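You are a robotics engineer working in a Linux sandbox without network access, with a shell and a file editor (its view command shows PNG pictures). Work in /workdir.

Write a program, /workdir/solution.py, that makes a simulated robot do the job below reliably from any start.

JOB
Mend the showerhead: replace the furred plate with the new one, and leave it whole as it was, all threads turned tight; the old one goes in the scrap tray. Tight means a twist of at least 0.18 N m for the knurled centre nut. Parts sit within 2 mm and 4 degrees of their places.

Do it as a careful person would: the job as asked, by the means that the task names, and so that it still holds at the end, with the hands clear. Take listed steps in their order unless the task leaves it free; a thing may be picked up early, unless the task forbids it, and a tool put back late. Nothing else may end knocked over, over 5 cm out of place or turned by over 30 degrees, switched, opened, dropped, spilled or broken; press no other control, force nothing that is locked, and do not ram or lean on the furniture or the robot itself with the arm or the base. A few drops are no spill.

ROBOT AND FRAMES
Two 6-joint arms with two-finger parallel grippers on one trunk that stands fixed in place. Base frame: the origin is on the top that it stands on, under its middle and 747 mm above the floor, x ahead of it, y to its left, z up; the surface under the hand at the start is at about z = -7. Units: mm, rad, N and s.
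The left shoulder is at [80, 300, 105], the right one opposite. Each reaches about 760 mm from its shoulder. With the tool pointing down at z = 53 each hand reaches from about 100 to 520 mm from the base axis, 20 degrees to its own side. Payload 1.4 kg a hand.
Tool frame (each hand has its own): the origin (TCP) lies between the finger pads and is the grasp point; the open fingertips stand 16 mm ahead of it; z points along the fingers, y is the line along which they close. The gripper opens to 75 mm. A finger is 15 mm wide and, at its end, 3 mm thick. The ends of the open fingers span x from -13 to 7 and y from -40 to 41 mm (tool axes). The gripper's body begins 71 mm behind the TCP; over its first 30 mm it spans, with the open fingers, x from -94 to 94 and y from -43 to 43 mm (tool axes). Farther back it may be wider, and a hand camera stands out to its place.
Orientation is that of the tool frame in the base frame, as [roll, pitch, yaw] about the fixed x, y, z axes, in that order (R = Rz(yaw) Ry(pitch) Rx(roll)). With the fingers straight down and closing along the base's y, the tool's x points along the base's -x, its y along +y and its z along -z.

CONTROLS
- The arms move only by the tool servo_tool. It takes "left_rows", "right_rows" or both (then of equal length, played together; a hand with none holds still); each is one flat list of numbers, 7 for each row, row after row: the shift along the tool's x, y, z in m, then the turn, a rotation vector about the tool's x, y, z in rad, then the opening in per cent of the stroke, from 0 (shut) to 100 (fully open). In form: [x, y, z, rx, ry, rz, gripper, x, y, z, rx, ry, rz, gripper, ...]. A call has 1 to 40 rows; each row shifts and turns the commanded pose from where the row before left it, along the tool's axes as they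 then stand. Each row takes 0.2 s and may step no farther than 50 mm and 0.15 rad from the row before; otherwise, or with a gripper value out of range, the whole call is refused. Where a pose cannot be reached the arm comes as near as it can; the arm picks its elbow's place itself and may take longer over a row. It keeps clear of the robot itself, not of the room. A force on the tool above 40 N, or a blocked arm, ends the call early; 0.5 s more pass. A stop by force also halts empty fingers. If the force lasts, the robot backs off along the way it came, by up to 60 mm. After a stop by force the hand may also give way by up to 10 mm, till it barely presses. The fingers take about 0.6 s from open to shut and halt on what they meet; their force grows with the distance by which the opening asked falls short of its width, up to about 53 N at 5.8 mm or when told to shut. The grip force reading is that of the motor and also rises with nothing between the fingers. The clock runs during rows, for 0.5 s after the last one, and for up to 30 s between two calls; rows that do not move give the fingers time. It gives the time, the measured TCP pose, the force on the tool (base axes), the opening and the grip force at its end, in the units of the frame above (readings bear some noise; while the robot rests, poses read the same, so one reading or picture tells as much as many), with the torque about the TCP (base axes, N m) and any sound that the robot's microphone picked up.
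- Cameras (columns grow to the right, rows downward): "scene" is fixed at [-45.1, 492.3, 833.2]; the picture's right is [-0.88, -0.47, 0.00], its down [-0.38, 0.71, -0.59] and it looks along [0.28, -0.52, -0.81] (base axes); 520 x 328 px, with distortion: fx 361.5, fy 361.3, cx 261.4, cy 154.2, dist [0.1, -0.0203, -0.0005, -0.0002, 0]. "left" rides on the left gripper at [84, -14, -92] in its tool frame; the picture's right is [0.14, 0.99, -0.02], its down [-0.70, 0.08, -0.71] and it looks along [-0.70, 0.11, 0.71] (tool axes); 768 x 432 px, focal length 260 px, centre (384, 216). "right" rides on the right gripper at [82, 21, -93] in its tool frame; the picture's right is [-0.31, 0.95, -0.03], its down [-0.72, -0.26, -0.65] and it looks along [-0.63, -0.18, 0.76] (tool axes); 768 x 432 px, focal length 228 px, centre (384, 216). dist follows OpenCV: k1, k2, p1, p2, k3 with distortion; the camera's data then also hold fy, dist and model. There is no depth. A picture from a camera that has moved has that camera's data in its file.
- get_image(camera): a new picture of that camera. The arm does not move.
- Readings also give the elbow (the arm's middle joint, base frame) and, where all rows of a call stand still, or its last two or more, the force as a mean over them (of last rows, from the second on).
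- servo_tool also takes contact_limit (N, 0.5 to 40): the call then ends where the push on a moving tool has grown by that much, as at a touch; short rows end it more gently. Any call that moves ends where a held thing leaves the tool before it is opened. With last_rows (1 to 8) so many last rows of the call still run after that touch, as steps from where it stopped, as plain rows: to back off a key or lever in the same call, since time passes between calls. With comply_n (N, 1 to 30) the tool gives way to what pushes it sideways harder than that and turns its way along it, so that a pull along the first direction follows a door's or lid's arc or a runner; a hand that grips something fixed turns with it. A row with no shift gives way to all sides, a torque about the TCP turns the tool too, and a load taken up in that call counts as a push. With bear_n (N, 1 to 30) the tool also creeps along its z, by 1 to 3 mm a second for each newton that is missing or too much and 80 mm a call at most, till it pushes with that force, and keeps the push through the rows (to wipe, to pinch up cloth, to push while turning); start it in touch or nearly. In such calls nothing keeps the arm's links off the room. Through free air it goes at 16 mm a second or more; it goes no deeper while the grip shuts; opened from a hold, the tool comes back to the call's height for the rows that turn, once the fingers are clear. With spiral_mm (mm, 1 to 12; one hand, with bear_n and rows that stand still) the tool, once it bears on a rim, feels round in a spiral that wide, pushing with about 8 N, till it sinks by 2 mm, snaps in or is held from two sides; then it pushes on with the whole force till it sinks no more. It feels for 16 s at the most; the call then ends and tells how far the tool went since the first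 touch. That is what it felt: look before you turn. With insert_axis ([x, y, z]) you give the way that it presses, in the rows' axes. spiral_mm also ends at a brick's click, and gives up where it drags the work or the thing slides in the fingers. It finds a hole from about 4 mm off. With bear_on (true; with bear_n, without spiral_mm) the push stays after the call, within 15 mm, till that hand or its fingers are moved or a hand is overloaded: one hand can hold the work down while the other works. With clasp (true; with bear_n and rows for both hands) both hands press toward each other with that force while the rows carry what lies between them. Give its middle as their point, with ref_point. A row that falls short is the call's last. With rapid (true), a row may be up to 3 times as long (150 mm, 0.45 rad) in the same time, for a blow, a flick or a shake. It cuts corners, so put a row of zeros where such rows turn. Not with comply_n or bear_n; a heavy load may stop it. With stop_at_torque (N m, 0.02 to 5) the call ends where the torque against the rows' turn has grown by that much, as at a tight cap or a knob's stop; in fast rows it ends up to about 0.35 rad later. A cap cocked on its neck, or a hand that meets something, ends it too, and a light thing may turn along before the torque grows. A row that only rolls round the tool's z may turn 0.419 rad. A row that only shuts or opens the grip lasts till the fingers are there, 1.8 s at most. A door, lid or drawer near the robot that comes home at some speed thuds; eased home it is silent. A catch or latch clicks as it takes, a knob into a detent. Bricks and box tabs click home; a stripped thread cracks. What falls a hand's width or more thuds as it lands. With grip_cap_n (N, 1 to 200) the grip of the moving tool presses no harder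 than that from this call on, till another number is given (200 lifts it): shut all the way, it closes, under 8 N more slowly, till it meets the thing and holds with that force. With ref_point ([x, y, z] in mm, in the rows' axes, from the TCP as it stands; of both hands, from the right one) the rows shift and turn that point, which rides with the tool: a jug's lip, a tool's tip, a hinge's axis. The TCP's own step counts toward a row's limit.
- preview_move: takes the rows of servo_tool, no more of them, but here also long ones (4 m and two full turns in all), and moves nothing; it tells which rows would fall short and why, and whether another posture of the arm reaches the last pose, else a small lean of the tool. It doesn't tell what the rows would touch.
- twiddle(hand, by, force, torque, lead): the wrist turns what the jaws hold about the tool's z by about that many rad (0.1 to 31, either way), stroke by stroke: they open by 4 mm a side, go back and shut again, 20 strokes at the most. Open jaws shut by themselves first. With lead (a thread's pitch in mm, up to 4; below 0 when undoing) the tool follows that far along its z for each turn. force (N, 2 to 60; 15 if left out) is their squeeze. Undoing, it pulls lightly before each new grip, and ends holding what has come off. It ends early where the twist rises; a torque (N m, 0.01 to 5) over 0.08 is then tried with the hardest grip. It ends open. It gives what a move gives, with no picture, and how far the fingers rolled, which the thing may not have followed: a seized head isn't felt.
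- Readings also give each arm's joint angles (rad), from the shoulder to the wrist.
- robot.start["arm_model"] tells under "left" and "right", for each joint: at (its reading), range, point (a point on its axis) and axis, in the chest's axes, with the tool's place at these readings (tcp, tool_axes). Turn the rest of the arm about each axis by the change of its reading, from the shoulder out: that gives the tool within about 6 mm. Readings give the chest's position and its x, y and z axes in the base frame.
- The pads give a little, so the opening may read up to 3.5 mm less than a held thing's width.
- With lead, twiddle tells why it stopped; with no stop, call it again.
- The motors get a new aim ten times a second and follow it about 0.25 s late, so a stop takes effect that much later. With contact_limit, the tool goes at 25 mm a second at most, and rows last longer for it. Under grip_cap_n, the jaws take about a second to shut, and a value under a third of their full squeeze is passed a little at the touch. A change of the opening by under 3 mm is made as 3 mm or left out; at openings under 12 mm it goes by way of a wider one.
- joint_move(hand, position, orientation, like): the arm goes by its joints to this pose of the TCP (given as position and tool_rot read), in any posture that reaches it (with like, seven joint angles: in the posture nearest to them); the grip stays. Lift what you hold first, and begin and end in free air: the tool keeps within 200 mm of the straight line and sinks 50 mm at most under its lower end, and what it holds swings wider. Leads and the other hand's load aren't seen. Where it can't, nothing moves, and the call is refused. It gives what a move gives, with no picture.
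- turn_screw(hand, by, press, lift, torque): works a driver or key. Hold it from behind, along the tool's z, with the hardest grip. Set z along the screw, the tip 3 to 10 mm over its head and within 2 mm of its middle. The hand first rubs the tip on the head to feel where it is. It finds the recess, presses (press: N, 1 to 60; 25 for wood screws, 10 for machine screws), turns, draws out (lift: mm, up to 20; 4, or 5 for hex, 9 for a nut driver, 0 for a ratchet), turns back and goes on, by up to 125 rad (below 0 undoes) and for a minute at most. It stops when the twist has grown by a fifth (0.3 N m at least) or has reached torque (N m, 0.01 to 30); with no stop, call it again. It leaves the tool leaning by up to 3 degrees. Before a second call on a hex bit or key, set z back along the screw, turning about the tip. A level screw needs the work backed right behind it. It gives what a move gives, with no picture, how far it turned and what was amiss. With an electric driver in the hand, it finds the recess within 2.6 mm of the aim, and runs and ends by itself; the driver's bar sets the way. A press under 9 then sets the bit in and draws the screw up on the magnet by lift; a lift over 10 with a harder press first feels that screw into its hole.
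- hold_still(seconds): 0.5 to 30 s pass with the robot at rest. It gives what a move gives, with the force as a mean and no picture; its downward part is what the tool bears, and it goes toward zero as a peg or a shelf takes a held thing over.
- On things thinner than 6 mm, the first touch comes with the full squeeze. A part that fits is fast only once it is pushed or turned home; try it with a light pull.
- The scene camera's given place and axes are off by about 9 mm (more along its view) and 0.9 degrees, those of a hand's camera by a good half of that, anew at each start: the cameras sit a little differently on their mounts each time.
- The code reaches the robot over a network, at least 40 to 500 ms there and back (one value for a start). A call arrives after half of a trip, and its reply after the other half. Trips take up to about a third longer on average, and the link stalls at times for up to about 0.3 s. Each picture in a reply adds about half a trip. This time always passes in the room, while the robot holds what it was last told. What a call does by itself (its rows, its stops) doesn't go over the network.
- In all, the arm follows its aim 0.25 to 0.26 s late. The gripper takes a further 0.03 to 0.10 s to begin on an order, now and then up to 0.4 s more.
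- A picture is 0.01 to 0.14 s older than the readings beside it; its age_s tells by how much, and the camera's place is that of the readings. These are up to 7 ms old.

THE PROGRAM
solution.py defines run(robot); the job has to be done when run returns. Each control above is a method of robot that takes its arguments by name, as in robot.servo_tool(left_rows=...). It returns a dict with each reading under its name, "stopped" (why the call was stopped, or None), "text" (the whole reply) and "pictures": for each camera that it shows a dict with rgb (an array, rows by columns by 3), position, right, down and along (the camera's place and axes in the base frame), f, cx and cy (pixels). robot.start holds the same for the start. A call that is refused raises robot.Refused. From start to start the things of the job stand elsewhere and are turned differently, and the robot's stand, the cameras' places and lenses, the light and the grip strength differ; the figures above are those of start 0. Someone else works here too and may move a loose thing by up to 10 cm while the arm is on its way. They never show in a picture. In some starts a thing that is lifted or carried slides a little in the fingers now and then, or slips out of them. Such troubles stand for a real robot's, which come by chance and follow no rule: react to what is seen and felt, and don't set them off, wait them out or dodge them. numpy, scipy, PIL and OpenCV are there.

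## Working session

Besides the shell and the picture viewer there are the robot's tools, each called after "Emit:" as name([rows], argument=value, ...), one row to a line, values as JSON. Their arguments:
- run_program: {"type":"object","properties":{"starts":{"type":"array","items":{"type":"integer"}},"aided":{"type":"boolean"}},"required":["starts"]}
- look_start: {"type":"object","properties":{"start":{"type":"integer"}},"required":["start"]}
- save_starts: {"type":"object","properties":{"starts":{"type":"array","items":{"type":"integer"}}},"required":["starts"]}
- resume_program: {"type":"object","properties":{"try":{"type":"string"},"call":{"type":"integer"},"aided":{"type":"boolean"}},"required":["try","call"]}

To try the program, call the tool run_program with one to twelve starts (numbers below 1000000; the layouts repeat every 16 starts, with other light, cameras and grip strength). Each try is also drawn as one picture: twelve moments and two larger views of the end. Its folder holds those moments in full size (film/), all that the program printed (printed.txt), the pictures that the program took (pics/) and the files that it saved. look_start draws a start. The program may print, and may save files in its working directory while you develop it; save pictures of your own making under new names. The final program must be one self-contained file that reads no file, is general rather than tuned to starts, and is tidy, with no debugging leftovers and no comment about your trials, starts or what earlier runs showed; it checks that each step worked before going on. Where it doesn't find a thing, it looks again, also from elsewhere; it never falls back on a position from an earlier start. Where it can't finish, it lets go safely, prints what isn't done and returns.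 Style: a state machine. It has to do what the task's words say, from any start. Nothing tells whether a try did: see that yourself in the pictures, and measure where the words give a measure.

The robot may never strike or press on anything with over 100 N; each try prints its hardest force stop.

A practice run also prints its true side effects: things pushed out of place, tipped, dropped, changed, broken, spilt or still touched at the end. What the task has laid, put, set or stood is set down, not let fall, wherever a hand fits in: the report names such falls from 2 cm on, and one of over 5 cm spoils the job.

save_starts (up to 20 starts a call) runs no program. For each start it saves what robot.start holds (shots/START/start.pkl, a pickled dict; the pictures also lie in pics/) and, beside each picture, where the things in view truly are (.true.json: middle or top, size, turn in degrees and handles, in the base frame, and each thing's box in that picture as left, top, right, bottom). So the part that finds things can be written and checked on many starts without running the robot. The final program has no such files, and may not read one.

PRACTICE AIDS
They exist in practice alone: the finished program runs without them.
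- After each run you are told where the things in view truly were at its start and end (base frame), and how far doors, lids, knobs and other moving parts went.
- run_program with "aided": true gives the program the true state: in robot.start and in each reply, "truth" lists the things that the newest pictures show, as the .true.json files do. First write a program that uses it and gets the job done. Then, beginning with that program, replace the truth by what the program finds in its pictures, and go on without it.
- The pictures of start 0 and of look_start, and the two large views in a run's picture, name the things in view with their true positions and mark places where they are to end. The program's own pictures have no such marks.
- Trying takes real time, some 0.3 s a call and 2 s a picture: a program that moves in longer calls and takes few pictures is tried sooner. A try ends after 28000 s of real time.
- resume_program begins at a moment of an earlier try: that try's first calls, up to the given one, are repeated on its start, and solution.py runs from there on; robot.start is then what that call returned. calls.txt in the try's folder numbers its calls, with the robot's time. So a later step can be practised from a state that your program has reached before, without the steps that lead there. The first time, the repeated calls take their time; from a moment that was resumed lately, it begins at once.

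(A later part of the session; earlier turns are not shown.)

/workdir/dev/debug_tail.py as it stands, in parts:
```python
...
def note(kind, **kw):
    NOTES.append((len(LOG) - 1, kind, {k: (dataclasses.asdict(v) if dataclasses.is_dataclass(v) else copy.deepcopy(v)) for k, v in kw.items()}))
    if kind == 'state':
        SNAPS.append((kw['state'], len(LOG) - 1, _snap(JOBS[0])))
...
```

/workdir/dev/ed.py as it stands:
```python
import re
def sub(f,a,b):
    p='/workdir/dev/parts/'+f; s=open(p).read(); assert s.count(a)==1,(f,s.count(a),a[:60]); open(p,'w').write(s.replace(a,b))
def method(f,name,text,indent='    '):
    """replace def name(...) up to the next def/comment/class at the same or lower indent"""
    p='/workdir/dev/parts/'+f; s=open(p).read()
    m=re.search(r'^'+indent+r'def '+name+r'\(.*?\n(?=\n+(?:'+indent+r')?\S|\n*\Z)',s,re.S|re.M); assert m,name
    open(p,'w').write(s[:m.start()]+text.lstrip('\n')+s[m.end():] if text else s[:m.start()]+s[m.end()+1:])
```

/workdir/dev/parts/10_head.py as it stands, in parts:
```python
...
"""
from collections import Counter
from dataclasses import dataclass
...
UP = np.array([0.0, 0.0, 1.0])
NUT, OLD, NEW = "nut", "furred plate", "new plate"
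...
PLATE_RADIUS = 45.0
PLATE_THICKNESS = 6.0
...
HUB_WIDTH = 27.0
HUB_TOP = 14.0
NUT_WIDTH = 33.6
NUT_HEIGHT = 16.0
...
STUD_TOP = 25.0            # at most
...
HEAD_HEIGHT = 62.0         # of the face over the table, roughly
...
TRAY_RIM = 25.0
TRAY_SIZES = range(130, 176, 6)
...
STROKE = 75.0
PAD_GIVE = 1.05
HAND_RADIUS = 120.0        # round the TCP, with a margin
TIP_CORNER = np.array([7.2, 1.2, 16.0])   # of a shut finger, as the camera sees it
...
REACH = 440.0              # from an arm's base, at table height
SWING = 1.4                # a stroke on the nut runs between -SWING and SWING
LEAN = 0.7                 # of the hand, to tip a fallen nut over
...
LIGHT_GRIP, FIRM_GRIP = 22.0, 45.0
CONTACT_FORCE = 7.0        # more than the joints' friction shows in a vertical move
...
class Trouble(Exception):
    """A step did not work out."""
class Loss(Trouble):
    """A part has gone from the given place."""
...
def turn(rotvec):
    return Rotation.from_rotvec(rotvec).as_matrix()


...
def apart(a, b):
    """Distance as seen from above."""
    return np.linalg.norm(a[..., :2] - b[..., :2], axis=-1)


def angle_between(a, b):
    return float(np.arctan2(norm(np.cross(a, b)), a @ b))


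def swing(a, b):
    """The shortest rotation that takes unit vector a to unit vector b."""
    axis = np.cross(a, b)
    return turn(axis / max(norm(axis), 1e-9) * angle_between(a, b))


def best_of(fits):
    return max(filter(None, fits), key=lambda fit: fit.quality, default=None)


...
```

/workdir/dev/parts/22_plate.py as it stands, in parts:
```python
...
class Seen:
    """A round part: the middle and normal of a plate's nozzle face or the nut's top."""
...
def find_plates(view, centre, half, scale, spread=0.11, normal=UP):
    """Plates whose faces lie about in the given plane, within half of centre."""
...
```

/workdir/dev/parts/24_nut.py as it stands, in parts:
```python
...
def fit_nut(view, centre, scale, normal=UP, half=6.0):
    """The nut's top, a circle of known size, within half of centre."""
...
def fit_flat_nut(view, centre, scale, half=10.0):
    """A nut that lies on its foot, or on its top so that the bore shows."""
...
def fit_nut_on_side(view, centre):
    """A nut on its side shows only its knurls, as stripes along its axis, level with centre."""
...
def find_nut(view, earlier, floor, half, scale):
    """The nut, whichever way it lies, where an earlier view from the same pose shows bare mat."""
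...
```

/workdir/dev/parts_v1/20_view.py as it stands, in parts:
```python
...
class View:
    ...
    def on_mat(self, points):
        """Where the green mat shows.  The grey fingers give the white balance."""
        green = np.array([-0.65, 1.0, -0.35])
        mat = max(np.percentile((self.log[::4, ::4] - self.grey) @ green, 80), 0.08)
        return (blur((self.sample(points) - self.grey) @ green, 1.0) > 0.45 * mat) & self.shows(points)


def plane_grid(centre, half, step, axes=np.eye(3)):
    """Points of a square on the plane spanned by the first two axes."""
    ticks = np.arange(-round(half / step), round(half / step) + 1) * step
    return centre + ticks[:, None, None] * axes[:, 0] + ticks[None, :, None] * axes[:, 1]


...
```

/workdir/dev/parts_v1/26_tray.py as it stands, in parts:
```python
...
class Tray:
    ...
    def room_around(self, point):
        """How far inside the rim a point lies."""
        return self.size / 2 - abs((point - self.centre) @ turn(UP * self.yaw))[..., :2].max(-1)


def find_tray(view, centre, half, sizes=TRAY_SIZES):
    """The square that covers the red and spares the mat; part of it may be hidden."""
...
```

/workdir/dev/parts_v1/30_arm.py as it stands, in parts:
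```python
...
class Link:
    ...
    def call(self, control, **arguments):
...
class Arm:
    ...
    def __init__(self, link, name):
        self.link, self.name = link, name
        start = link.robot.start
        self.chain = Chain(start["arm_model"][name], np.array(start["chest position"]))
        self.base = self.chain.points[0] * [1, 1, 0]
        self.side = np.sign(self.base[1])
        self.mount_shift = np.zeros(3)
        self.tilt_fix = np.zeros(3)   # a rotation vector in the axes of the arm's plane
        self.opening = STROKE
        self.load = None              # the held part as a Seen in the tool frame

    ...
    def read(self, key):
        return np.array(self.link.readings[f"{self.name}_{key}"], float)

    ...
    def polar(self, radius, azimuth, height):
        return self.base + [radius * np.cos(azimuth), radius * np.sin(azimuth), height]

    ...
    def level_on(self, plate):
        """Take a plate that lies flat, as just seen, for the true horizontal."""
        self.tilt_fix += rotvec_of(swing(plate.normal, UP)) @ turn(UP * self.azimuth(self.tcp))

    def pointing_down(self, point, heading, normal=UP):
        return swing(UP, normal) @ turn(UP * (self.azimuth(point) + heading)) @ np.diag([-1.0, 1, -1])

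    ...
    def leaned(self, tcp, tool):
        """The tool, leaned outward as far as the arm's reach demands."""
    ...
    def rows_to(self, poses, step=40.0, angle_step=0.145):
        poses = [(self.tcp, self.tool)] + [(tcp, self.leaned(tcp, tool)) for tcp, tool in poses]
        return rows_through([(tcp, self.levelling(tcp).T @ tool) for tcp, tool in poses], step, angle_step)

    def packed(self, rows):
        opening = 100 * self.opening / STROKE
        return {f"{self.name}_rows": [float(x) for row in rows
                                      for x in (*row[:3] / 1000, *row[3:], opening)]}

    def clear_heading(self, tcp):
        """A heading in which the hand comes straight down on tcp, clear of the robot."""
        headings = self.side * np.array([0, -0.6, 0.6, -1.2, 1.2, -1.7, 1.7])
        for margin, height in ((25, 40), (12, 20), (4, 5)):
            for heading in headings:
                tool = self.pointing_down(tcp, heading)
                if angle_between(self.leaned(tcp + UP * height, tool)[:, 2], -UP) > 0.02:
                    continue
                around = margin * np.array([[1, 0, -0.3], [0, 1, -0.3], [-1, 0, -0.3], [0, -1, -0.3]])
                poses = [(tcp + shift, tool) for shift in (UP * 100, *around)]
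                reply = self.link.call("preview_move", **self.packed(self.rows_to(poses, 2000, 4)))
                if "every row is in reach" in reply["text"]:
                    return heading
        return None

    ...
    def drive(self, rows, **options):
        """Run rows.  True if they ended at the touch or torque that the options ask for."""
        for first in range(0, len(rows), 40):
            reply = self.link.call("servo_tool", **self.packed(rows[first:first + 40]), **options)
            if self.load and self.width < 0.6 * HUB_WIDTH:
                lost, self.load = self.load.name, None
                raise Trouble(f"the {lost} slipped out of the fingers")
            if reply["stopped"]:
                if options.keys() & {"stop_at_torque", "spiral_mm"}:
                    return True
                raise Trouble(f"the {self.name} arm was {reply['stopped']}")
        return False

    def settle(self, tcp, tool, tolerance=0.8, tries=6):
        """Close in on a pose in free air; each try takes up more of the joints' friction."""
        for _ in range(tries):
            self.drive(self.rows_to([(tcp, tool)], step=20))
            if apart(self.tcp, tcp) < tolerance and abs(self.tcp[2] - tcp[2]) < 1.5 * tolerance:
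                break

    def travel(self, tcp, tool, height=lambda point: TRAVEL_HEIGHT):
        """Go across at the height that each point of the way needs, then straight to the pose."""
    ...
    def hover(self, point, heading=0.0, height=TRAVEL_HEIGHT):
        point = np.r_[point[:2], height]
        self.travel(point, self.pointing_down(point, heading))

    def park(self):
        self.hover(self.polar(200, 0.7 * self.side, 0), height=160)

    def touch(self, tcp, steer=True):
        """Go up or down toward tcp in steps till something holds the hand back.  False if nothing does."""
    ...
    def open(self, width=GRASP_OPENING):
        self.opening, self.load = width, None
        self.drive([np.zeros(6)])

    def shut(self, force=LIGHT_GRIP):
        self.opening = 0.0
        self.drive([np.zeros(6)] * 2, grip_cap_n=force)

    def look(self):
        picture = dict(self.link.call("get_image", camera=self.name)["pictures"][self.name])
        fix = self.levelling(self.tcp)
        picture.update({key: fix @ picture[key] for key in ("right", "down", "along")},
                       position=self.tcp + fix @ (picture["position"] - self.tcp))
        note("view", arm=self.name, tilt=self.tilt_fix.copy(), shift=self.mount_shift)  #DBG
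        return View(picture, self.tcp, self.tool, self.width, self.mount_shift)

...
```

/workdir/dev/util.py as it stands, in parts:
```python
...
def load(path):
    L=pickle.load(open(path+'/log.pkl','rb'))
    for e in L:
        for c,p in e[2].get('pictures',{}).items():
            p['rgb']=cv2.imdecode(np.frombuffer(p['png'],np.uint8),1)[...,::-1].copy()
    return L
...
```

```bash
cd /workdir/dev && python - <<'EOF'
from ed import *
f='30_arm.py'
sub(f,'''        self.opening = STROKE
''','''        self.opening = STROKE         # as ordered
        self.grip_width = 0.0         # where the fingers halted when they last shut
''')
method(f,'clear_heading','''
    def heading_along(self, point, line):
        """The heading that sets the tool's x along a line, within the wrist's range."""
        return (np.arctan2(line[1], line[0]) - self.azimuth(point) + 1.25) % np.pi - 1.25

    def clear_heading(self, tcp):
        """A heading in which the hand comes straight down on tcp, clear of the robot."""
        headings = self.side * np.array([0, -0.6, 0.6, -1.2, 1.2, -1.7, 1.7])
        for margin, height in ((25, 40), (12, 20), (4, 5)):
            for heading in headings:
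                tool = self.pointing_down(tcp, heading)
                if angle_between(self.leaned(tcp + UP * height, tool)[:, 2], -UP) > 0.02:
                    continue
                around = margin * np.array([[1, 0, -0.3], [0, 1, -0.3], [-1, 0, -0.3], [0, -1, -0.3]])
                poses = [(tcp + shift, tool) for shift in (UP * 100, *around)]
                reply = self.link.call("preview_move", **self.packed(self.rows_to(poses, 2000, 4)))
                if "every row is in reach" in reply["text"]:
                    return heading
        return None
''')
sub(f,'''            if self.load and self.width < 0.6 * HUB_WIDTH:
                lost, self.load = self.load.name, None
                raise Trouble(f"the {lost} slipped out of the fingers")
''','''            if self.load and self.width < self.grip_width - 4:
                name = self.load.name
                self.open()
                raise Loss(name, self.tcp, "slipped out of the fingers")
''')
sub(f,'''            self.drive(self.rows_to([(tcp, tool)], step=20))
''','''            self.drive(self.rows_to([(tcp, tool)], step=20))
            if self.read("contact_force")[2] > CONTACT_FORCE:
                self.drive(self.rows_to([(self.tcp + UP * 9, tool)]))
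                break
''')
sub(f,'''        self.drive([np.zeros(6)] * 2, grip_cap_n=force)
''','''        self.drive([np.zeros(6)] * 2, grip_cap_n=force)
        self.grip_width = self.width
''')
EOF
cat > parts/40_bench.py <<'EOF'
# ---------------------------------------------------------- finding and placing

class Bench:
    """What is known of the things on the table, and how to find, take and lay them."""
    # Where a hand looks around from: radius, outward azimuth, height, outward heading.
    OUTLOOKS = ((200, 0.6, 170, 0), (200, -0.2, 180, 0), (200, -0.9, 180, 0), (330, -0.7, 170, -1.2),
                (300, 0.3, 170, -1.4), (330, -0.3, 170, 1.2))

    def __init__(self, arms):
        self.arms = arms
        self.scale = 1.0       # of the showerhead's parts
        self.nut_bloom = 1.0   # how much larger the camera renders the nut's top
        self.table = 0.0
        self.parts = {}        # how each part was last seen
        self.lost = {}         # where each missing part went missing
        self.head = None       # the middle of the plate's face in the showerhead
        self.tray = None
        self.first_views = []  # from the fitter's outlooks, with the nut still on its stud
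        self.cells = plane_grid(np.array([250.0, 0, 0]), 700, 5.0)[80:210]
        self.bare = np.zeros(self.cells.shape[:2], bool)

    @property
    def fitter(self):
        """The arm that works at the showerhead."""
        return self.arms[0]

    def nearest_arm(self, point):
        return min(self.arms, key=lambda arm: apart(point, arm.base))

    def make_way_for(self, arm):
        for other in self.arms:
            if other is not arm and other.azimuth(other.tcp) * other.side < 0.4:
                other.park()

    def stature(self, name):
        """How high the face by which a part is known lies over its foot."""
        return self.scale * (NUT_HEIGHT if name == NUT else PLATE_THICKNESS)

    def grasp_height(self, name, on_side=False):
        """How high the TCP is held over that face."""
        if name != NUT:
            return TIP_CORNER[2] + 3.0
        return TIP_CORNER[2] + (-0.6 * NUT_WIDTH * self.scale if on_side else 2.0 - self.stature(NUT))

    # Looking

    def look_around(self, arm):
        """Views that together show the arm's side of the table."""
        self.make_way_for(arm)
        for radius, azimuth, height, heading in self.OUTLOOKS:
            arm.hover(arm.polar(radius, azimuth * arm.side, 0), heading * arm.side, height)
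            if arm.opening:
                arm.shut()
            yield arm.look()

    def look_down_on(self, arm, place):
        """Views of a place from three sides."""
        self.make_way_for(arm)
        place = arm.polar(np.clip(apart(place, arm.base), 200, 400), arm.azimuth(place), 0)
        for heading in (0, SWING, -SWING):
            arm.hover(np.maximum(place, [170, -np.inf, 0]), heading)
            yield arm.look()

    def survey(self, arm):
        """Note roughly where the plates and the tray are."""
        for view in self.look_around(arm):
            below = np.r_[view.tcp[:2], self.table]
            for name, height in ((NEW, PLATE_THICKNESS), (OLD, HEAD_HEIGHT)):
                for plate in find_plates(view, below + UP * height, 300, self.scale, spread=0.14):
                    if plate.name == name:
                        self.parts[name] = best_of([self.parts.get(name), plate])
            tray = find_tray(view, below + UP * TRAY_RIM, 250)
            note("tray", tray=tray)  #DBG
            if tray and tray.quality > 0.5:
                self.tray = best_of([self.tray, tray])

    def map_bare_mat(self):
        """Note where the mat is free of all but the loose parts."""
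        self.first_views = list(self.look_around(self.fitter))
        cells = self.cells + UP * self.table
        self.bare = apart(cells, self.parts[NEW].centre) < PLATE_RADIUS + 25
        for view in self.first_views:
            self.bare |= view.on_mat(cells) & (apart(cells, view.origin) < 330)

    def see(self, view, part, half):
        """The part about as it was last seen, or None."""
        if part.name == NUT:
            seen = fit_flat_nut(view, part.centre, self.scale * self.nut_bloom, min(half, 25))
            if part.on_side and not seen:
                seen = fit_nut_on_side(view, part.centre)
        else:
            plates = find_plates(view, part.centre, half, self.scale, normal=part.normal)
            seen = best_of(plate for plate in plates if plate.name == part.name)
        note("see", name=part.name, seen=seen, near=part.centre)  #DBG
        if seen:
            self.parts[part.name] = seen
        return seen

    def plate_sightings(self, place):
        """Plates that lie flat or lean on something near the place, then flat ones anywhere."""
        arms = sorted(self.arms, key=lambda arm: apart(place, arm.base))
        middle = np.r_[place[:2], (self.table + self.head[2]) / 2]
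        tilts = sorted(plane_grid(np.zeros(3), 0.72, 0.24).reshape(-1, 3), key=norm)[:37]
        for view in self.look_down_on(arms[0], place):
            for tilt in tilts:
                yield from find_plates(view, middle, 140, self.scale, 0.18, turn(tilt) @ UP)
        for arm in arms:
            for view in self.look_around(arm):
                yield from find_plates(view, np.r_[view.tcp[:2], self.table + 10], 260, self.scale)

    def nut_sightings(self, place):
        """The nut anywhere on the mat, then on top of something near the place."""
        size = self.scale * self.nut_bloom
        for view, earlier in zip(self.look_around(self.fitter), self.first_views):
            yield find_nut(view, earlier, np.r_[view.tcp[:2], self.table], 280, size)
        for view in self.look_down_on(self.fitter, place):
            floors = [np.r_[place[:2], level] for level in (self.table + PLATE_THICKNESS, self.head[2])]
            hubs = [plate.centre + plate.normal * HUB_TOP * self.scale - view.origin
                    for floor in floors for plate in find_plates(view, floor, 200, self.scale)]
            discs = [fit_flat_nut(view, tile + UP * self.stature(NUT), size, 13)
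                     for floor in floors for tile in plane_grid(floor, 96, 24).reshape(-1, 3)]
            yield best_of(disc for disc in filter(None, discs)
                          if all(angle_between(disc.centre - view.origin, hub) > 0.04 for hub in hubs))

    def search(self, name):
        """Find a part that has gone missing."""
        for seen in (self.nut_sightings if name == NUT else self.plate_sightings)(self.lost[name]):
            note("search", seen=seen)  #DBG
            if seen and seen.name == name:
                self.parts[name] = seen
                del self.lost[name]
                return
        raise Trouble(f"the {name} is nowhere to be seen")

    def see_load(self, arm, view=None):
        """Measure how the held part sits in the fingers."""
        view = view or arm.look()
        name, centre = arm.load.name, arm.tcp + arm.tool @ arm.load.centre
        normal = arm.tool @ arm.load.normal
        if name == NUT:
            seen = fit_nut(view, centre, self.scale * self.nut_bloom, normal, half=12)
        else:
            seen = best_of(find_plates(view, centre, 20, self.scale, normal=normal))
        if not seen:
            raise Trouble(f"the {name} does not show in the fingers")
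        arm.load = Seen(name, (seen.centre - arm.tcp) @ arm.tool, seen.normal @ arm.tool)
        note("load", load=arm.load, q=seen.quality)  #DBG
        return seen

    def look_at_tray(self, arm):
        """Come down over the tray till it shows where it was expected: the view and heading."""
        self.make_way_for(arm)
        for _ in range(4):
            expected = np.r_[self.tray.centre[:2], self.table + TRAY_RIM]
            heading = arm.clear_heading(expected) or 0.0
            pose = expected + UP * 45, arm.pointing_down(expected, heading)
            if arm.load:
                self.carry(arm, *pose)
            else:
                arm.travel(*pose)
            view = arm.look()
            tray = find_tray(view, expected, 130, [self.tray.size] if arm.load else TRAY_SIZES)
            note("tray", tray=tray)  #DBG
            self.tray = tray or self.search_tray(arm)
            if tray and apart(tray.centre, expected) < 20:
                return view, heading
        raise Trouble("the tray does not stay in its place")

    def search_tray(self, arm):
        for view in self.look_around(arm):
            tray = find_tray(view, np.r_[view.tcp[:2], self.table + TRAY_RIM], 250, [self.tray.size])
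            if tray and tray.quality > 0.5:
                return tray
        raise Trouble("the tray is nowhere to be seen")

    # Taking

    def grip(self, arm, name, force=LIGHT_GRIP):
        arm.shut(force)
        note("grip", name=name, width=arm.width, force=force)  #DBG
        if abs(arm.width + PAD_GIVE - self.scale * (NUT_WIDTH if name == NUT else HUB_WIDTH)) > 3.5:
            arm.open()
            raise Trouble(f"the fingers did not close on the {name}")

    def heading_for(self, arm, part):
        """The heading in which the fingers find room on both sides of a part."""
        if part.on_side:
            return arm.heading_along(part.centre, part.normal)
        if apart(part.centre, self.head) < 15:
            return SWING
        if part.name == NUT and apart(part.centre, self.head) < PLATE_RADIUS:
            return arm.heading_along(part.centre, part.centre - self.head)
        heading = arm.clear_heading(part.centre + UP * self.grasp_height(part.name))
        if heading is None:
            raise Trouble(f"the {arm.name} hand cannot come down on the {part.name}")
        return heading

    def take(self, name, arm):
        """Come down on a part in stages, looking at each, and grip it.

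        The other arm stands in where the given one does not reach.
        Returns how the part lay.
        """
        if name in self.lost:
            self.search(name)
        part = self.parts[name]
        if apart(part.centre, arm.base) > REACH:
            arm = self.nearest_arm(part.centre)
        self.make_way_for(arm)
        heading = self.heading_for(arm, part)

        def pose(above):
            normal = part.normal if part.upright else UP
            return (part.centre + normal * (self.grasp_height(name, part.on_side) + above),
                    arm.pointing_down(part.centre, heading, normal))

        arm.travel(*pose(55))
        arm.open()
        for above, allowed in ((24, 40), (0, 8), (0, 5)):
            expected, part = part, self.see(arm.look(), part, 140)
            if not part:
                raise Loss(name, expected.centre, "is not where it was")
            if apart(part.centre, expected.centre) > allowed or abs(part.normal @ expected.normal) < 0.96:
                raise Trouble(f"the {name} does not lie as it was last seen")
            if name != NUT and not arm.tilt_fix.any():
                arm.level_on(part)
                part = self.see(arm.look(), Seen(name, part.centre, UP), 30) or part
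            arm.settle(*pose(above))
        self.grip(arm, name)
        arm.load = Seen(name, (part.centre - arm.tcp) @ arm.tool, part.normal @ arm.tool)
        if apart(part.centre, self.head) < 15:
            arm.drive(arm.rows_to([pose(STUD_TOP + 20)], step=4))
        return part

    # Laying down

    def bare_spot(self, arm, radius, near, reached_by):
        """A place with at least this radius free, and the heading for it."""
        room = 5.0 * cv2.distanceTransform(np.uint8(self.bare), cv2.DIST_L2, 5)
        for name, part in self.parts.items():
            if name != arm.load.name:
                room = np.minimum(room, apart(self.cells, part.centre) - PLATE_RADIUS)
        fit = (room > radius + 5) & (apart(self.cells, self.head) > 110) & (self.cells[..., 0] > 100)
        for taker in reached_by:
            distance = apart(self.cells, taker.base)
            fit &= (distance > 200) & (distance < REACH - 25)
        merit = np.minimum(room, max(HAND_RADIUS, radius + 70)) - 0.1 * apart(self.cells, near)
        for _ in range(12):
            if not fit.any():
                break
            spot = self.cells[fit][merit[fit].argmax()] + UP * self.table
            heading = arm.clear_heading(spot + UP * 18)
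            note("spot", spot=spot, room=room[fit][merit[fit].argmax()], heading=heading)  #DBG
            if heading is not None:
                return spot, heading
            fit &= apart(self.cells, spot) > 12
        raise Trouble("there is no room on the mat")

    def pose_for_load(self, arm, centre, heading, normal=UP):
        """The hand's pose that brings the held part to this one."""
        tool = arm.pointing_down(centre, heading, normal) @ swing(arm.load.normal, -UP)
        return centre - tool @ arm.load.centre, tool

    def carry(self, arm, tcp, tool):
        """Travel low, where a part has not far to fall, but high over the showerhead."""
        tall = ~self.bare & (apart(self.cells, self.head) < 330) & (self.tray.room_around(self.cells) < -15)
        tall = self.cells[tall | (apart(self.cells, self.head) < 65)]
        reach = 25 + (35 if arm.load.name == NUT else PLATE_RADIUS * self.scale)
        hang = max(arm.load.centre[2] + self.stature(arm.load.name), TIP_CORNER[2])

        def height(point):
            if apart(point, self.head) < reach:
                return hang + self.head[2] + STUD_TOP * self.scale + 20
            if apart(point, tall).min() < reach:
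                return hang + self.head[2] + 25
            return hang + self.table + TRAY_RIM + 15

        arm.travel(tcp, tool, height)

    def lay(self, arm, floor, heading, clearance=20.0):
        """Lower the held part onto floor by touch, let go and rise."""
        name = arm.load.name
        centre = floor + UP * self.stature(name)
        if apart(arm.tcp, floor) > 35:
            self.carry(arm, *self.pose_for_load(arm, centre + UP * clearance, heading))
        with suppress(Trouble):
            self.see_load(arm)
        tcp, tool = self.pose_for_load(arm, centre, heading)
        arm.settle(tcp + UP * clearance, tool, tolerance=2.0)
        touched = arm.touch(tcp - UP * 25)
        note("lay", name=name, touched=touched, err=arm.tcp - tcp)  #DBG
        if not touched or arm.tcp[2] > tcp[2] + 14:
            self.bare &= apart(self.cells, floor) > 20
            raise Trouble(f"the {name} found no rest where it was to be laid")
        self.parts[name] = Seen(name, arm.tcp + arm.tool @ arm.load.centre, UP)
        arm.open()
        arm.settle(arm.tcp + UP * 45, tool, tries=1)

    def lay_aside(self, arm, taker):
        """Lay the held part on the mat, where the taker can fetch it."""
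        radius = self.scale * (NUT_WIDTH / 2 if arm.load.name == NUT else PLATE_RADIUS)
        near = (arm.polar(170, 0, 0) + taker.polar(170, 0, 0)) / 2
        self.lay(arm, *self.bare_spot(arm, radius, near, [arm, taker]))

    def tip_nut(self, arm, on_side):
        """Tip the held nut over by a quarter turn, the same way round each time."""
        spot = self.bare_spot(arm, 80, arm.polar(270, 0, 0), [arm])[0]

        def pose(lean, height):
            tool = arm.pointing_down(spot, SWING) @ turn([0, lean, 0])
            return spot + UP * height - tool[:, 2] * (TIP_CORNER[2] - 3), tool

        def lean_over(start, end):
            arm.drive(arm.rows_to([pose(lean, 35) for lean in np.linspace(start, end, 12)], step=10))

        self.carry(arm, *pose(0, 35))
        if not on_side:
            arm.touch(pose(0, -20)[0])
            arm.open()
            lean_over(0, -LEAN)
            arm.settle(*pose(-LEAN, 18))
            arm.touch(pose(-LEAN, -20)[0])
            self.grip(arm, NUT, FIRM_GRIP)
        lean_over(0 if on_side else -LEAN, LEAN)
        arm.touch(pose(LEAN, -20)[0])
        arm.open()
        arm.settle(*pose(LEAN, 60), tries=1)
        return spot


EOF
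sed -i 's/^from collections import Counter/from collections import Counter\nfrom contextlib import suppress/' parts/10_head.py
```

```text
(no output)
```

```bash
cd /workdir && ls dev dev/parts && wc -l dev/parts/* && cat dev/build.sh && cat dev/parts/10_head.py
```

```text
dev:
a1.py
a10.py
a11.py
a12.py
a13.py
a2.py
a3.py
a4.py
a5.py
a6.py
a7.py
a8.py
a9.py
an112.py
an_start.py
build.sh
calls.py
crop.py
debug_tail.py
ed.py
kin.py
lay.py
m1.png
m2.png
mk_nutset.py
mont.py
moved.py
nutset.pkl
parts
parts_v1
pics.py
res.py
shots.py
show.py
smoke.py
solution_v1.py
summ.py
t_stray.py
util.py
x1.py
x2.py
x_base.py
x_cap.py
x_mot.py
x_slip.py
x_tip.py

dev/parts:
10_head.py
20_view.py
22_plate.py
24_nut.py
26_tray.py
30_arm.py
40_bench.py
50_job.py
  103 dev/parts/10_head.py
   87 dev/parts/20_view.py
  124 dev/parts/22_plate.py
   77 dev/parts/24_nut.py
   35 dev/parts/26_tray.py
  273 dev/parts/30_arm.py
  330 dev/parts/40_bench.py
  362 dev/parts/50_job.py
 1391 total
#!/bin/bash
cd /workdir
if [ "$1" = final ]; then cat dev/parts/*.py | grep -v '#DBG' > solution.py; else cat dev/parts/*.py dev/debug_tail.py > solution.py; fi
python -c "import ast;ast.parse(open('solution.py').read())" && wc -l solution.py
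"""Replace the furred plate of a showerhead with the new one.

The arms' readings are some millimetres and degrees off, so every grasp and
every fit is aimed with the hand's own camera from close by.  A pose found
that way is "apparent": it is valid for that arm in about that posture.
Lengths are in mm, angles in rad, forces in N and torques in N m.
"""
from collections import Counter
from contextlib import suppress
from dataclasses import dataclass
from enum import Enum

import cv2
import numpy as np
from scipy import fft
from scipy.optimize import least_squares
from scipy.spatial.transform import Rotation

UP = np.array([0.0, 0.0, 1.0])
NUT, OLD, NEW = "nut", "furred plate", "new plate"

# The parts at scale 1; heights count from a plate's nozzle face.
PLATE_RADIUS = 45.0
PLATE_THICKNESS = 6.0
NOZZLE_RINGS = ((21.0, 12), (30.0, 24), (39.0, 36))   # radius, count
HUB_WIDTH = 27.0
HUB_TOP = 14.0
NUT_WIDTH = 33.6
NUT_HEIGHT = 16.0
NUT_TOP_RADIUS = 14.6
NUT_FOOT_RADIUS = 15.9
NUT_SEATED = 30.0          # the top of a nut that is run down
STUD_TOP = 25.0            # at most
LEAD_IN = 1.2              # a centred nut sinks this far before its thread bears
HEAD_HEIGHT = 62.0         # of the face over the table, roughly
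PITCH = 1.25
TRAY_RIM = 25.0
TRAY_SIZES = range(130, 176, 6)

# The hand, in its tool frame.
STROKE = 75.0
PAD_GIVE = 1.05
HAND_RADIUS = 120.0        # round the TCP, with a margin
TIP_CORNER = np.array([7.2, 1.2, 16.0])   # of a shut finger, as the camera sees it

# How the work is done.  A "heading" is the hand's yaw against its arm's plane.
TRAVEL_HEIGHT = 140.0
REACH = 440.0              # from an arm's base, at table height
SWING = 1.4                # a stroke on the nut runs between -SWING and SWING
LEAN = 0.7                 # of the hand, to tip a fallen nut over
GRASP_OPENING = 56.0
LIGHT_GRIP, FIRM_GRIP = 22.0, 45.0
CONTACT_FORCE = 7.0        # more than the joints' friction shows in a vertical move
TIGHT_TORQUE = 0.4         # well over the 0.18 asked for, as friction blurs the reading


class Trouble(Exception):
    """A step did not work out."""


class Loss(Trouble):
    """A part has gone from the given place."""

    def __init__(self, name, place, how):
        super().__init__(f"the {name} {how}")
        self.name, self.place = name, place


def turn(rotvec):
    return Rotation.from_rotvec(rotvec).as_matrix()


def rotvec_of(matrix):
    return Rotation.from_matrix(matrix).as_rotvec()


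def norm(vector):
    return float(np.linalg.norm(vector))


def apart(a, b):
    """Distance as seen from above."""
    return np.linalg.norm(a[..., :2] - b[..., :2], axis=-1)


def angle_between(a, b):
    return float(np.arctan2(norm(np.cross(a, b)), a @ b))


def swing(a, b):
    """The shortest rotation that takes unit vector a to unit vector b."""
    axis = np.cross(a, b)
    return turn(axis / max(norm(axis), 1e-9) * angle_between(a, b))


def best_of(fits):
    return max(filter(None, fits), key=lambda fit: fit.quality, default=None)


def blur(image, sigma):
    return cv2.GaussianBlur(image.astype(np.float32), (0, 0), sigma)
```

```bash
cd /workdir && cat dev/parts/40_bench.py
```

```text
# ---------------------------------------------------------- finding and placing

class Bench:
    """What is known of the things on the table, and how to find, take and lay them."""
    # Where a hand looks around from: radius, outward azimuth, height, outward heading.
    OUTLOOKS = ((200, 0.6, 170, 0), (200, -0.2, 180, 0), (200, -0.9, 180, 0), (330, -0.7, 170, -1.2),
                (300, 0.3, 170, -1.4), (330, -0.3, 170, 1.2))

    def __init__(self, arms):
        self.arms = arms
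        self.scale = 1.0       # of the showerhead's parts
        self.nut_bloom = 1.0   # how much larger the camera renders the nut's top
        self.table = 0.0
        self.parts = {}        # how each part was last seen
        self.lost = {}         # where each missing part went missing
        self.head = None       # the middle of the plate's face in the showerhead
        self.tray = None
        self.first_views = []  # from the fitter's outlooks, with the nut still on its stud
        self.cells = plane_grid(np.array([250.0, 0, 0]), 700, 5.0)[80:210]
        self.bare = np.zeros(self.cells.shape[:2], bool)

    @property
    def fitter(self):
        """The arm that works at the showerhead."""
        return self.arms[0]

    def nearest_arm(self, point):
        return min(self.arms, key=lambda arm: apart(point, arm.base))

    def make_way_for(self, arm):
        for other in self.arms:
            if other is not arm and other.azimuth(other.tcp) * other.side < 0.4:
                other.park()

    def stature(self, name):
        """How high the face by which a part is known lies over its foot."""
        return self.scale * (NUT_HEIGHT if name == NUT else PLATE_THICKNESS)

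    def grasp_height(self, name, on_side=False):
        """How high the TCP is held over that face."""
        if name != NUT:
            return TIP_CORNER[2] + 3.0
        return TIP_CORNER[2] + (-0.6 * NUT_WIDTH * self.scale if on_side else 2.0 - self.stature(NUT))

    # Looking

    def look_around(self, arm):
        """Views that together show the arm's side of the table."""
        self.make_way_for(arm)
        for radius, azimuth, height, heading in self.OUTLOOKS:
            arm.hover(arm.polar(radius, azimuth * arm.side, 0), heading * arm.side, height)
            if arm.opening:
                arm.shut()
            yield arm.look()

    def look_down_on(self, arm, place):
        """Views of a place from three sides."""
        self.make_way_for(arm)
        place = arm.polar(np.clip(apart(place, arm.base), 200, 400), arm.azimuth(place), 0)
        for heading in (0, SWING, -SWING):
            arm.hover(np.maximum(place, [170, -np.inf, 0]), heading)
            yield arm.look()

    def survey(self, arm):
        """Note roughly where the plates and the tray are."""
        for view in self.look_around(arm):
            below = np.r_[view.tcp[:2], self.table]
            for name, height in ((NEW, PLATE_THICKNESS), (OLD, HEAD_HEIGHT)):
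                for plate in find_plates(view, below + UP * height, 300, self.scale, spread=0.14):
                    if plate.name == name:
                        self.parts[name] = best_of([self.parts.get(name), plate])
            tray = find_tray(view, below + UP * TRAY_RIM, 250)
            note("tray", tray=tray)  #DBG
            if tray and tray.quality > 0.5:
                self.tray = best_of([self.tray, tray])

    def map_bare_mat(self):
        """Note where the mat is free of all but the loose parts."""
        self.first_views = list(self.look_around(self.fitter))
        cells = self.cells + UP * self.table
        self.bare = apart(cells, self.parts[NEW].centre) < PLATE_RADIUS + 25
        for view in self.first_views:
            self.bare |= view.on_mat(cells) & (apart(cells, view.origin) < 330)

    def see(self, view, part, half):
        """The part about as it was last seen, or None."""
        if part.name == NUT:
            seen = fit_flat_nut(view, part.centre, self.scale * self.nut_bloom, min(half, 25))
            if part.on_side and not seen:
                seen = fit_nut_on_side(view, part.centre)
        else:
            plates = find_plates(view, part.centre, half, self.scale, normal=part.normal)
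            seen = best_of(plate for plate in plates if plate.name == part.name)
        note("see", name=part.name, seen=seen, near=part.centre)  #DBG
        if seen:
            self.parts[part.name] = seen
        return seen

    def plate_sightings(self, place):
        """Plates that lie flat or lean on something near the place, then flat ones anywhere."""
        arms = sorted(self.arms, key=lambda arm: apart(place, arm.base))
        middle = np.r_[place[:2], (self.table + self.head[2]) / 2]
        tilts = sorted(plane_grid(np.zeros(3), 0.72, 0.24).reshape(-1, 3), key=norm)[:37]
        for view in self.look_down_on(arms[0], place):
            for tilt in tilts:
                yield from find_plates(view, middle, 140, self.scale, 0.18, turn(tilt) @ UP)
        for arm in arms:
            for view in self.look_around(arm):
                yield from find_plates(view, np.r_[view.tcp[:2], self.table + 10], 260, self.scale)

    def nut_sightings(self, place):
        """The nut anywhere on the mat, then on top of something near the place."""
        size = self.scale * self.nut_bloom
        for view, earlier in zip(self.look_around(self.fitter), self.first_views):
            yield find_nut(view, earlier, np.r_[view.tcp[:2], self.table], 280, size)
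        for view in self.look_down_on(self.fitter, place):
            floors = [np.r_[place[:2], level] for level in (self.table + PLATE_THICKNESS, self.head[2])]
            hubs = [plate.centre + plate.normal * HUB_TOP * self.scale - view.origin
                    for floor in floors for plate in find_plates(view, floor, 200, self.scale)]
            discs = [fit_flat_nut(view, tile + UP * self.stature(NUT), size, 13)
                     for floor in floors for tile in plane_grid(floor, 96, 24).reshape(-1, 3)]
            yield best_of(disc for disc in filter(None, discs)
                          if all(angle_between(disc.centre - view.origin, hub) > 0.04 for hub in hubs))

    def search(self, name):
        """Find a part that has gone missing."""
        for seen in (self.nut_sightings if name == NUT else self.plate_sightings)(self.lost[name]):
            note("search", seen=seen)  #DBG
            if seen and seen.name == name:
                self.parts[name] = seen
                del self.lost[name]
                return
        raise Trouble(f"the {name} is nowhere to be seen")

    def see_load(self, arm, view=None):
        """Measure how the held part sits in the fingers."""
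        view = view or arm.look()
        name, centre = arm.load.name, arm.tcp + arm.tool @ arm.load.centre
        normal = arm.tool @ arm.load.normal
        if name == NUT:
            seen = fit_nut(view, centre, self.scale * self.nut_bloom, normal, half=12)
        else:
            seen = best_of(find_plates(view, centre, 20, self.scale, normal=normal))
        if not seen:
            raise Trouble(f"the {name} does not show in the fingers")
        arm.load = Seen(name, (seen.centre - arm.tcp) @ arm.tool, seen.normal @ arm.tool)
        note("load", load=arm.load, q=seen.quality)  #DBG
        return seen

    def look_at_tray(self, arm):
        """Come down over the tray till it shows where it was expected: the view and heading."""
        self.make_way_for(arm)
        for _ in range(4):
            expected = np.r_[self.tray.centre[:2], self.table + TRAY_RIM]
            heading = arm.clear_heading(expected) or 0.0
            pose = expected + UP * 45, arm.pointing_down(expected, heading)
            if arm.load:
                self.carry(arm, *pose)
            else:
                arm.travel(*pose)
            view = arm.look()
            tray = find_tray(view, expected, 130, [self.tray.size] if arm.load else TRAY_SIZES)
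            note("tray", tray=tray)  #DBG
            self.tray = tray or self.search_tray(arm)
            if tray and apart(tray.centre, expected) < 20:
                return view, heading
        raise Trouble("the tray does not stay in its place")

    def search_tray(self, arm):
        for view in self.look_around(arm):
            tray = find_tray(view, np.r_[view.tcp[:2], self.table + TRAY_RIM], 250, [self.tray.size])
            if tray and tray.quality > 0.5:
                return tray
        raise Trouble("the tray is nowhere to be seen")

    # Taking

    def grip(self, arm, name, force=LIGHT_GRIP):
        arm.shut(force)
        note("grip", name=name, width=arm.width, force=force)  #DBG
        if abs(arm.width + PAD_GIVE - self.scale * (NUT_WIDTH if name == NUT else HUB_WIDTH)) > 3.5:
            arm.open()
            raise Trouble(f"the fingers did not close on the {name}")

    def heading_for(self, arm, part):
        """The heading in which the fingers find room on both sides of a part."""
        if part.on_side:
            return arm.heading_along(part.centre, part.normal)
        if apart(part.centre, self.head) < 15:
            return SWING
        if part.name == NUT and apart(part.centre, self.head) < PLATE_RADIUS:
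            return arm.heading_along(part.centre, part.centre - self.head)
        heading = arm.clear_heading(part.centre + UP * self.grasp_height(part.name))
        if heading is None:
            raise Trouble(f"the {arm.name} hand cannot come down on the {part.name}")
        return heading

    def take(self, name, arm):
        """Come down on a part in stages, looking at each, and grip it.

        The other arm stands in where the given one does not reach.
        Returns how the part lay.
        """
        if name in self.lost:
            self.search(name)
        part = self.parts[name]
        if apart(part.centre, arm.base) > REACH:
            arm = self.nearest_arm(part.centre)
        self.make_way_for(arm)
        heading = self.heading_for(arm, part)

        def pose(above):
            normal = part.normal if part.upright else UP
            return (part.centre + normal * (self.grasp_height(name, part.on_side) + above),
                    arm.pointing_down(part.centre, heading, normal))

        arm.travel(*pose(55))
        arm.open()
        for above, allowed in ((24, 40), (0, 8), (0, 5)):
            expected, part = part, self.see(arm.look(), part, 140)
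            if not part:
                raise Loss(name, expected.centre, "is not where it was")
            if apart(part.centre, expected.centre) > allowed or abs(part.normal @ expected.normal) < 0.96:
                raise Trouble(f"the {name} does not lie as it was last seen")
            if name != NUT and not arm.tilt_fix.any():
                arm.level_on(part)
                part = self.see(arm.look(), Seen(name, part.centre, UP), 30) or part
            arm.settle(*pose(above))
        self.grip(arm, name)
        arm.load = Seen(name, (part.centre - arm.tcp) @ arm.tool, part.normal @ arm.tool)
        if apart(part.centre, self.head) < 15:
            arm.drive(arm.rows_to([pose(STUD_TOP + 20)], step=4))
        return part

    # Laying down

    def bare_spot(self, arm, radius, near, reached_by):
        """A place with at least this radius free, and the heading for it."""
        room = 5.0 * cv2.distanceTransform(np.uint8(self.bare), cv2.DIST_L2, 5)
        for name, part in self.parts.items():
            if name != arm.load.name:
                room = np.minimum(room, apart(self.cells, part.centre) - PLATE_RADIUS)
        fit = (room > radius + 5) & (apart(self.cells, self.head) > 110) & (self.cells[..., 0] > 100)
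        for taker in reached_by:
            distance = apart(self.cells, taker.base)
            fit &= (distance > 200) & (distance < REACH - 25)
        merit = np.minimum(room, max(HAND_RADIUS, radius + 70)) - 0.1 * apart(self.cells, near)
        for _ in range(12):
            if not fit.any():
                break
            spot = self.cells[fit][merit[fit].argmax()] + UP * self.table
            heading = arm.clear_heading(spot + UP * 18)
            note("spot", spot=spot, room=room[fit][merit[fit].argmax()], heading=heading)  #DBG
            if heading is not None:
                return spot, heading
            fit &= apart(self.cells, spot) > 12
        raise Trouble("there is no room on the mat")

    def pose_for_load(self, arm, centre, heading, normal=UP):
        """The hand's pose that brings the held part to this one."""
        tool = arm.pointing_down(centre, heading, normal) @ swing(arm.load.normal, -UP)
        return centre - tool @ arm.load.centre, tool

    def carry(self, arm, tcp, tool):
        """Travel low, where a part has not far to fall, but high over the showerhead."""
        tall = ~self.bare & (apart(self.cells, self.head) < 330) & (self.tray.room_around(self.cells) < -15)
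        tall = self.cells[tall | (apart(self.cells, self.head) < 65)]
        reach = 25 + (35 if arm.load.name == NUT else PLATE_RADIUS * self.scale)
        hang = max(arm.load.centre[2] + self.stature(arm.load.name), TIP_CORNER[2])

        def height(point):
            if apart(point, self.head) < reach:
                return hang + self.head[2] + STUD_TOP * self.scale + 20
            if apart(point, tall).min() < reach:
                return hang + self.head[2] + 25
            return hang + self.table + TRAY_RIM + 15

        arm.travel(tcp, tool, height)

    def lay(self, arm, floor, heading, clearance=20.0):
        """Lower the held part onto floor by touch, let go and rise."""
        name = arm.load.name
        centre = floor + UP * self.stature(name)
        if apart(arm.tcp, floor) > 35:
            self.carry(arm, *self.pose_for_load(arm, centre + UP * clearance, heading))
        with suppress(Trouble):
            self.see_load(arm)
        tcp, tool = self.pose_for_load(arm, centre, heading)
        arm.settle(tcp + UP * clearance, tool, tolerance=2.0)
        touched = arm.touch(tcp - UP * 25)
        note("lay", name=name, touched=touched, err=arm.tcp - tcp)  #DBG
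        if not touched or arm.tcp[2] > tcp[2] + 14:
            self.bare &= apart(self.cells, floor) > 20
            raise Trouble(f"the {name} found no rest where it was to be laid")
        self.parts[name] = Seen(name, arm.tcp + arm.tool @ arm.load.centre, UP)
        arm.open()
        arm.settle(arm.tcp + UP * 45, tool, tries=1)

    def lay_aside(self, arm, taker):
        """Lay the held part on the mat, where the taker can fetch it."""
        radius = self.scale * (NUT_WIDTH / 2 if arm.load.name == NUT else PLATE_RADIUS)
        near = (arm.polar(170, 0, 0) + taker.polar(170, 0, 0)) / 2
        self.lay(arm, *self.bare_spot(arm, radius, near, [arm, taker]))

    def tip_nut(self, arm, on_side):
        """Tip the held nut over by a quarter turn, the same way round each time."""
        spot = self.bare_spot(arm, 80, arm.polar(270, 0, 0), [arm])[0]

        def pose(lean, height):
            tool = arm.pointing_down(spot, SWING) @ turn([0, lean, 0])
            return spot + UP * height - tool[:, 2] * (TIP_CORNER[2] - 3), tool

        def lean_over(start, end):
            arm.drive(arm.rows_to([pose(lean, 35) for lean in np.linspace(start, end, 12)], step=10))

        self.carry(arm, *pose(0, 35))
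        if not on_side:
            arm.touch(pose(0, -20)[0])
            arm.open()
            lean_over(0, -LEAN)
            arm.settle(*pose(-LEAN, 18))
            arm.touch(pose(-LEAN, -20)[0])
            self.grip(arm, NUT, FIRM_GRIP)
        lean_over(0 if on_side else -LEAN, LEAN)
        arm.touch(pose(LEAN, -20)[0])
        arm.open()
        arm.settle(*pose(LEAN, 60), tries=1)
        return spot
```

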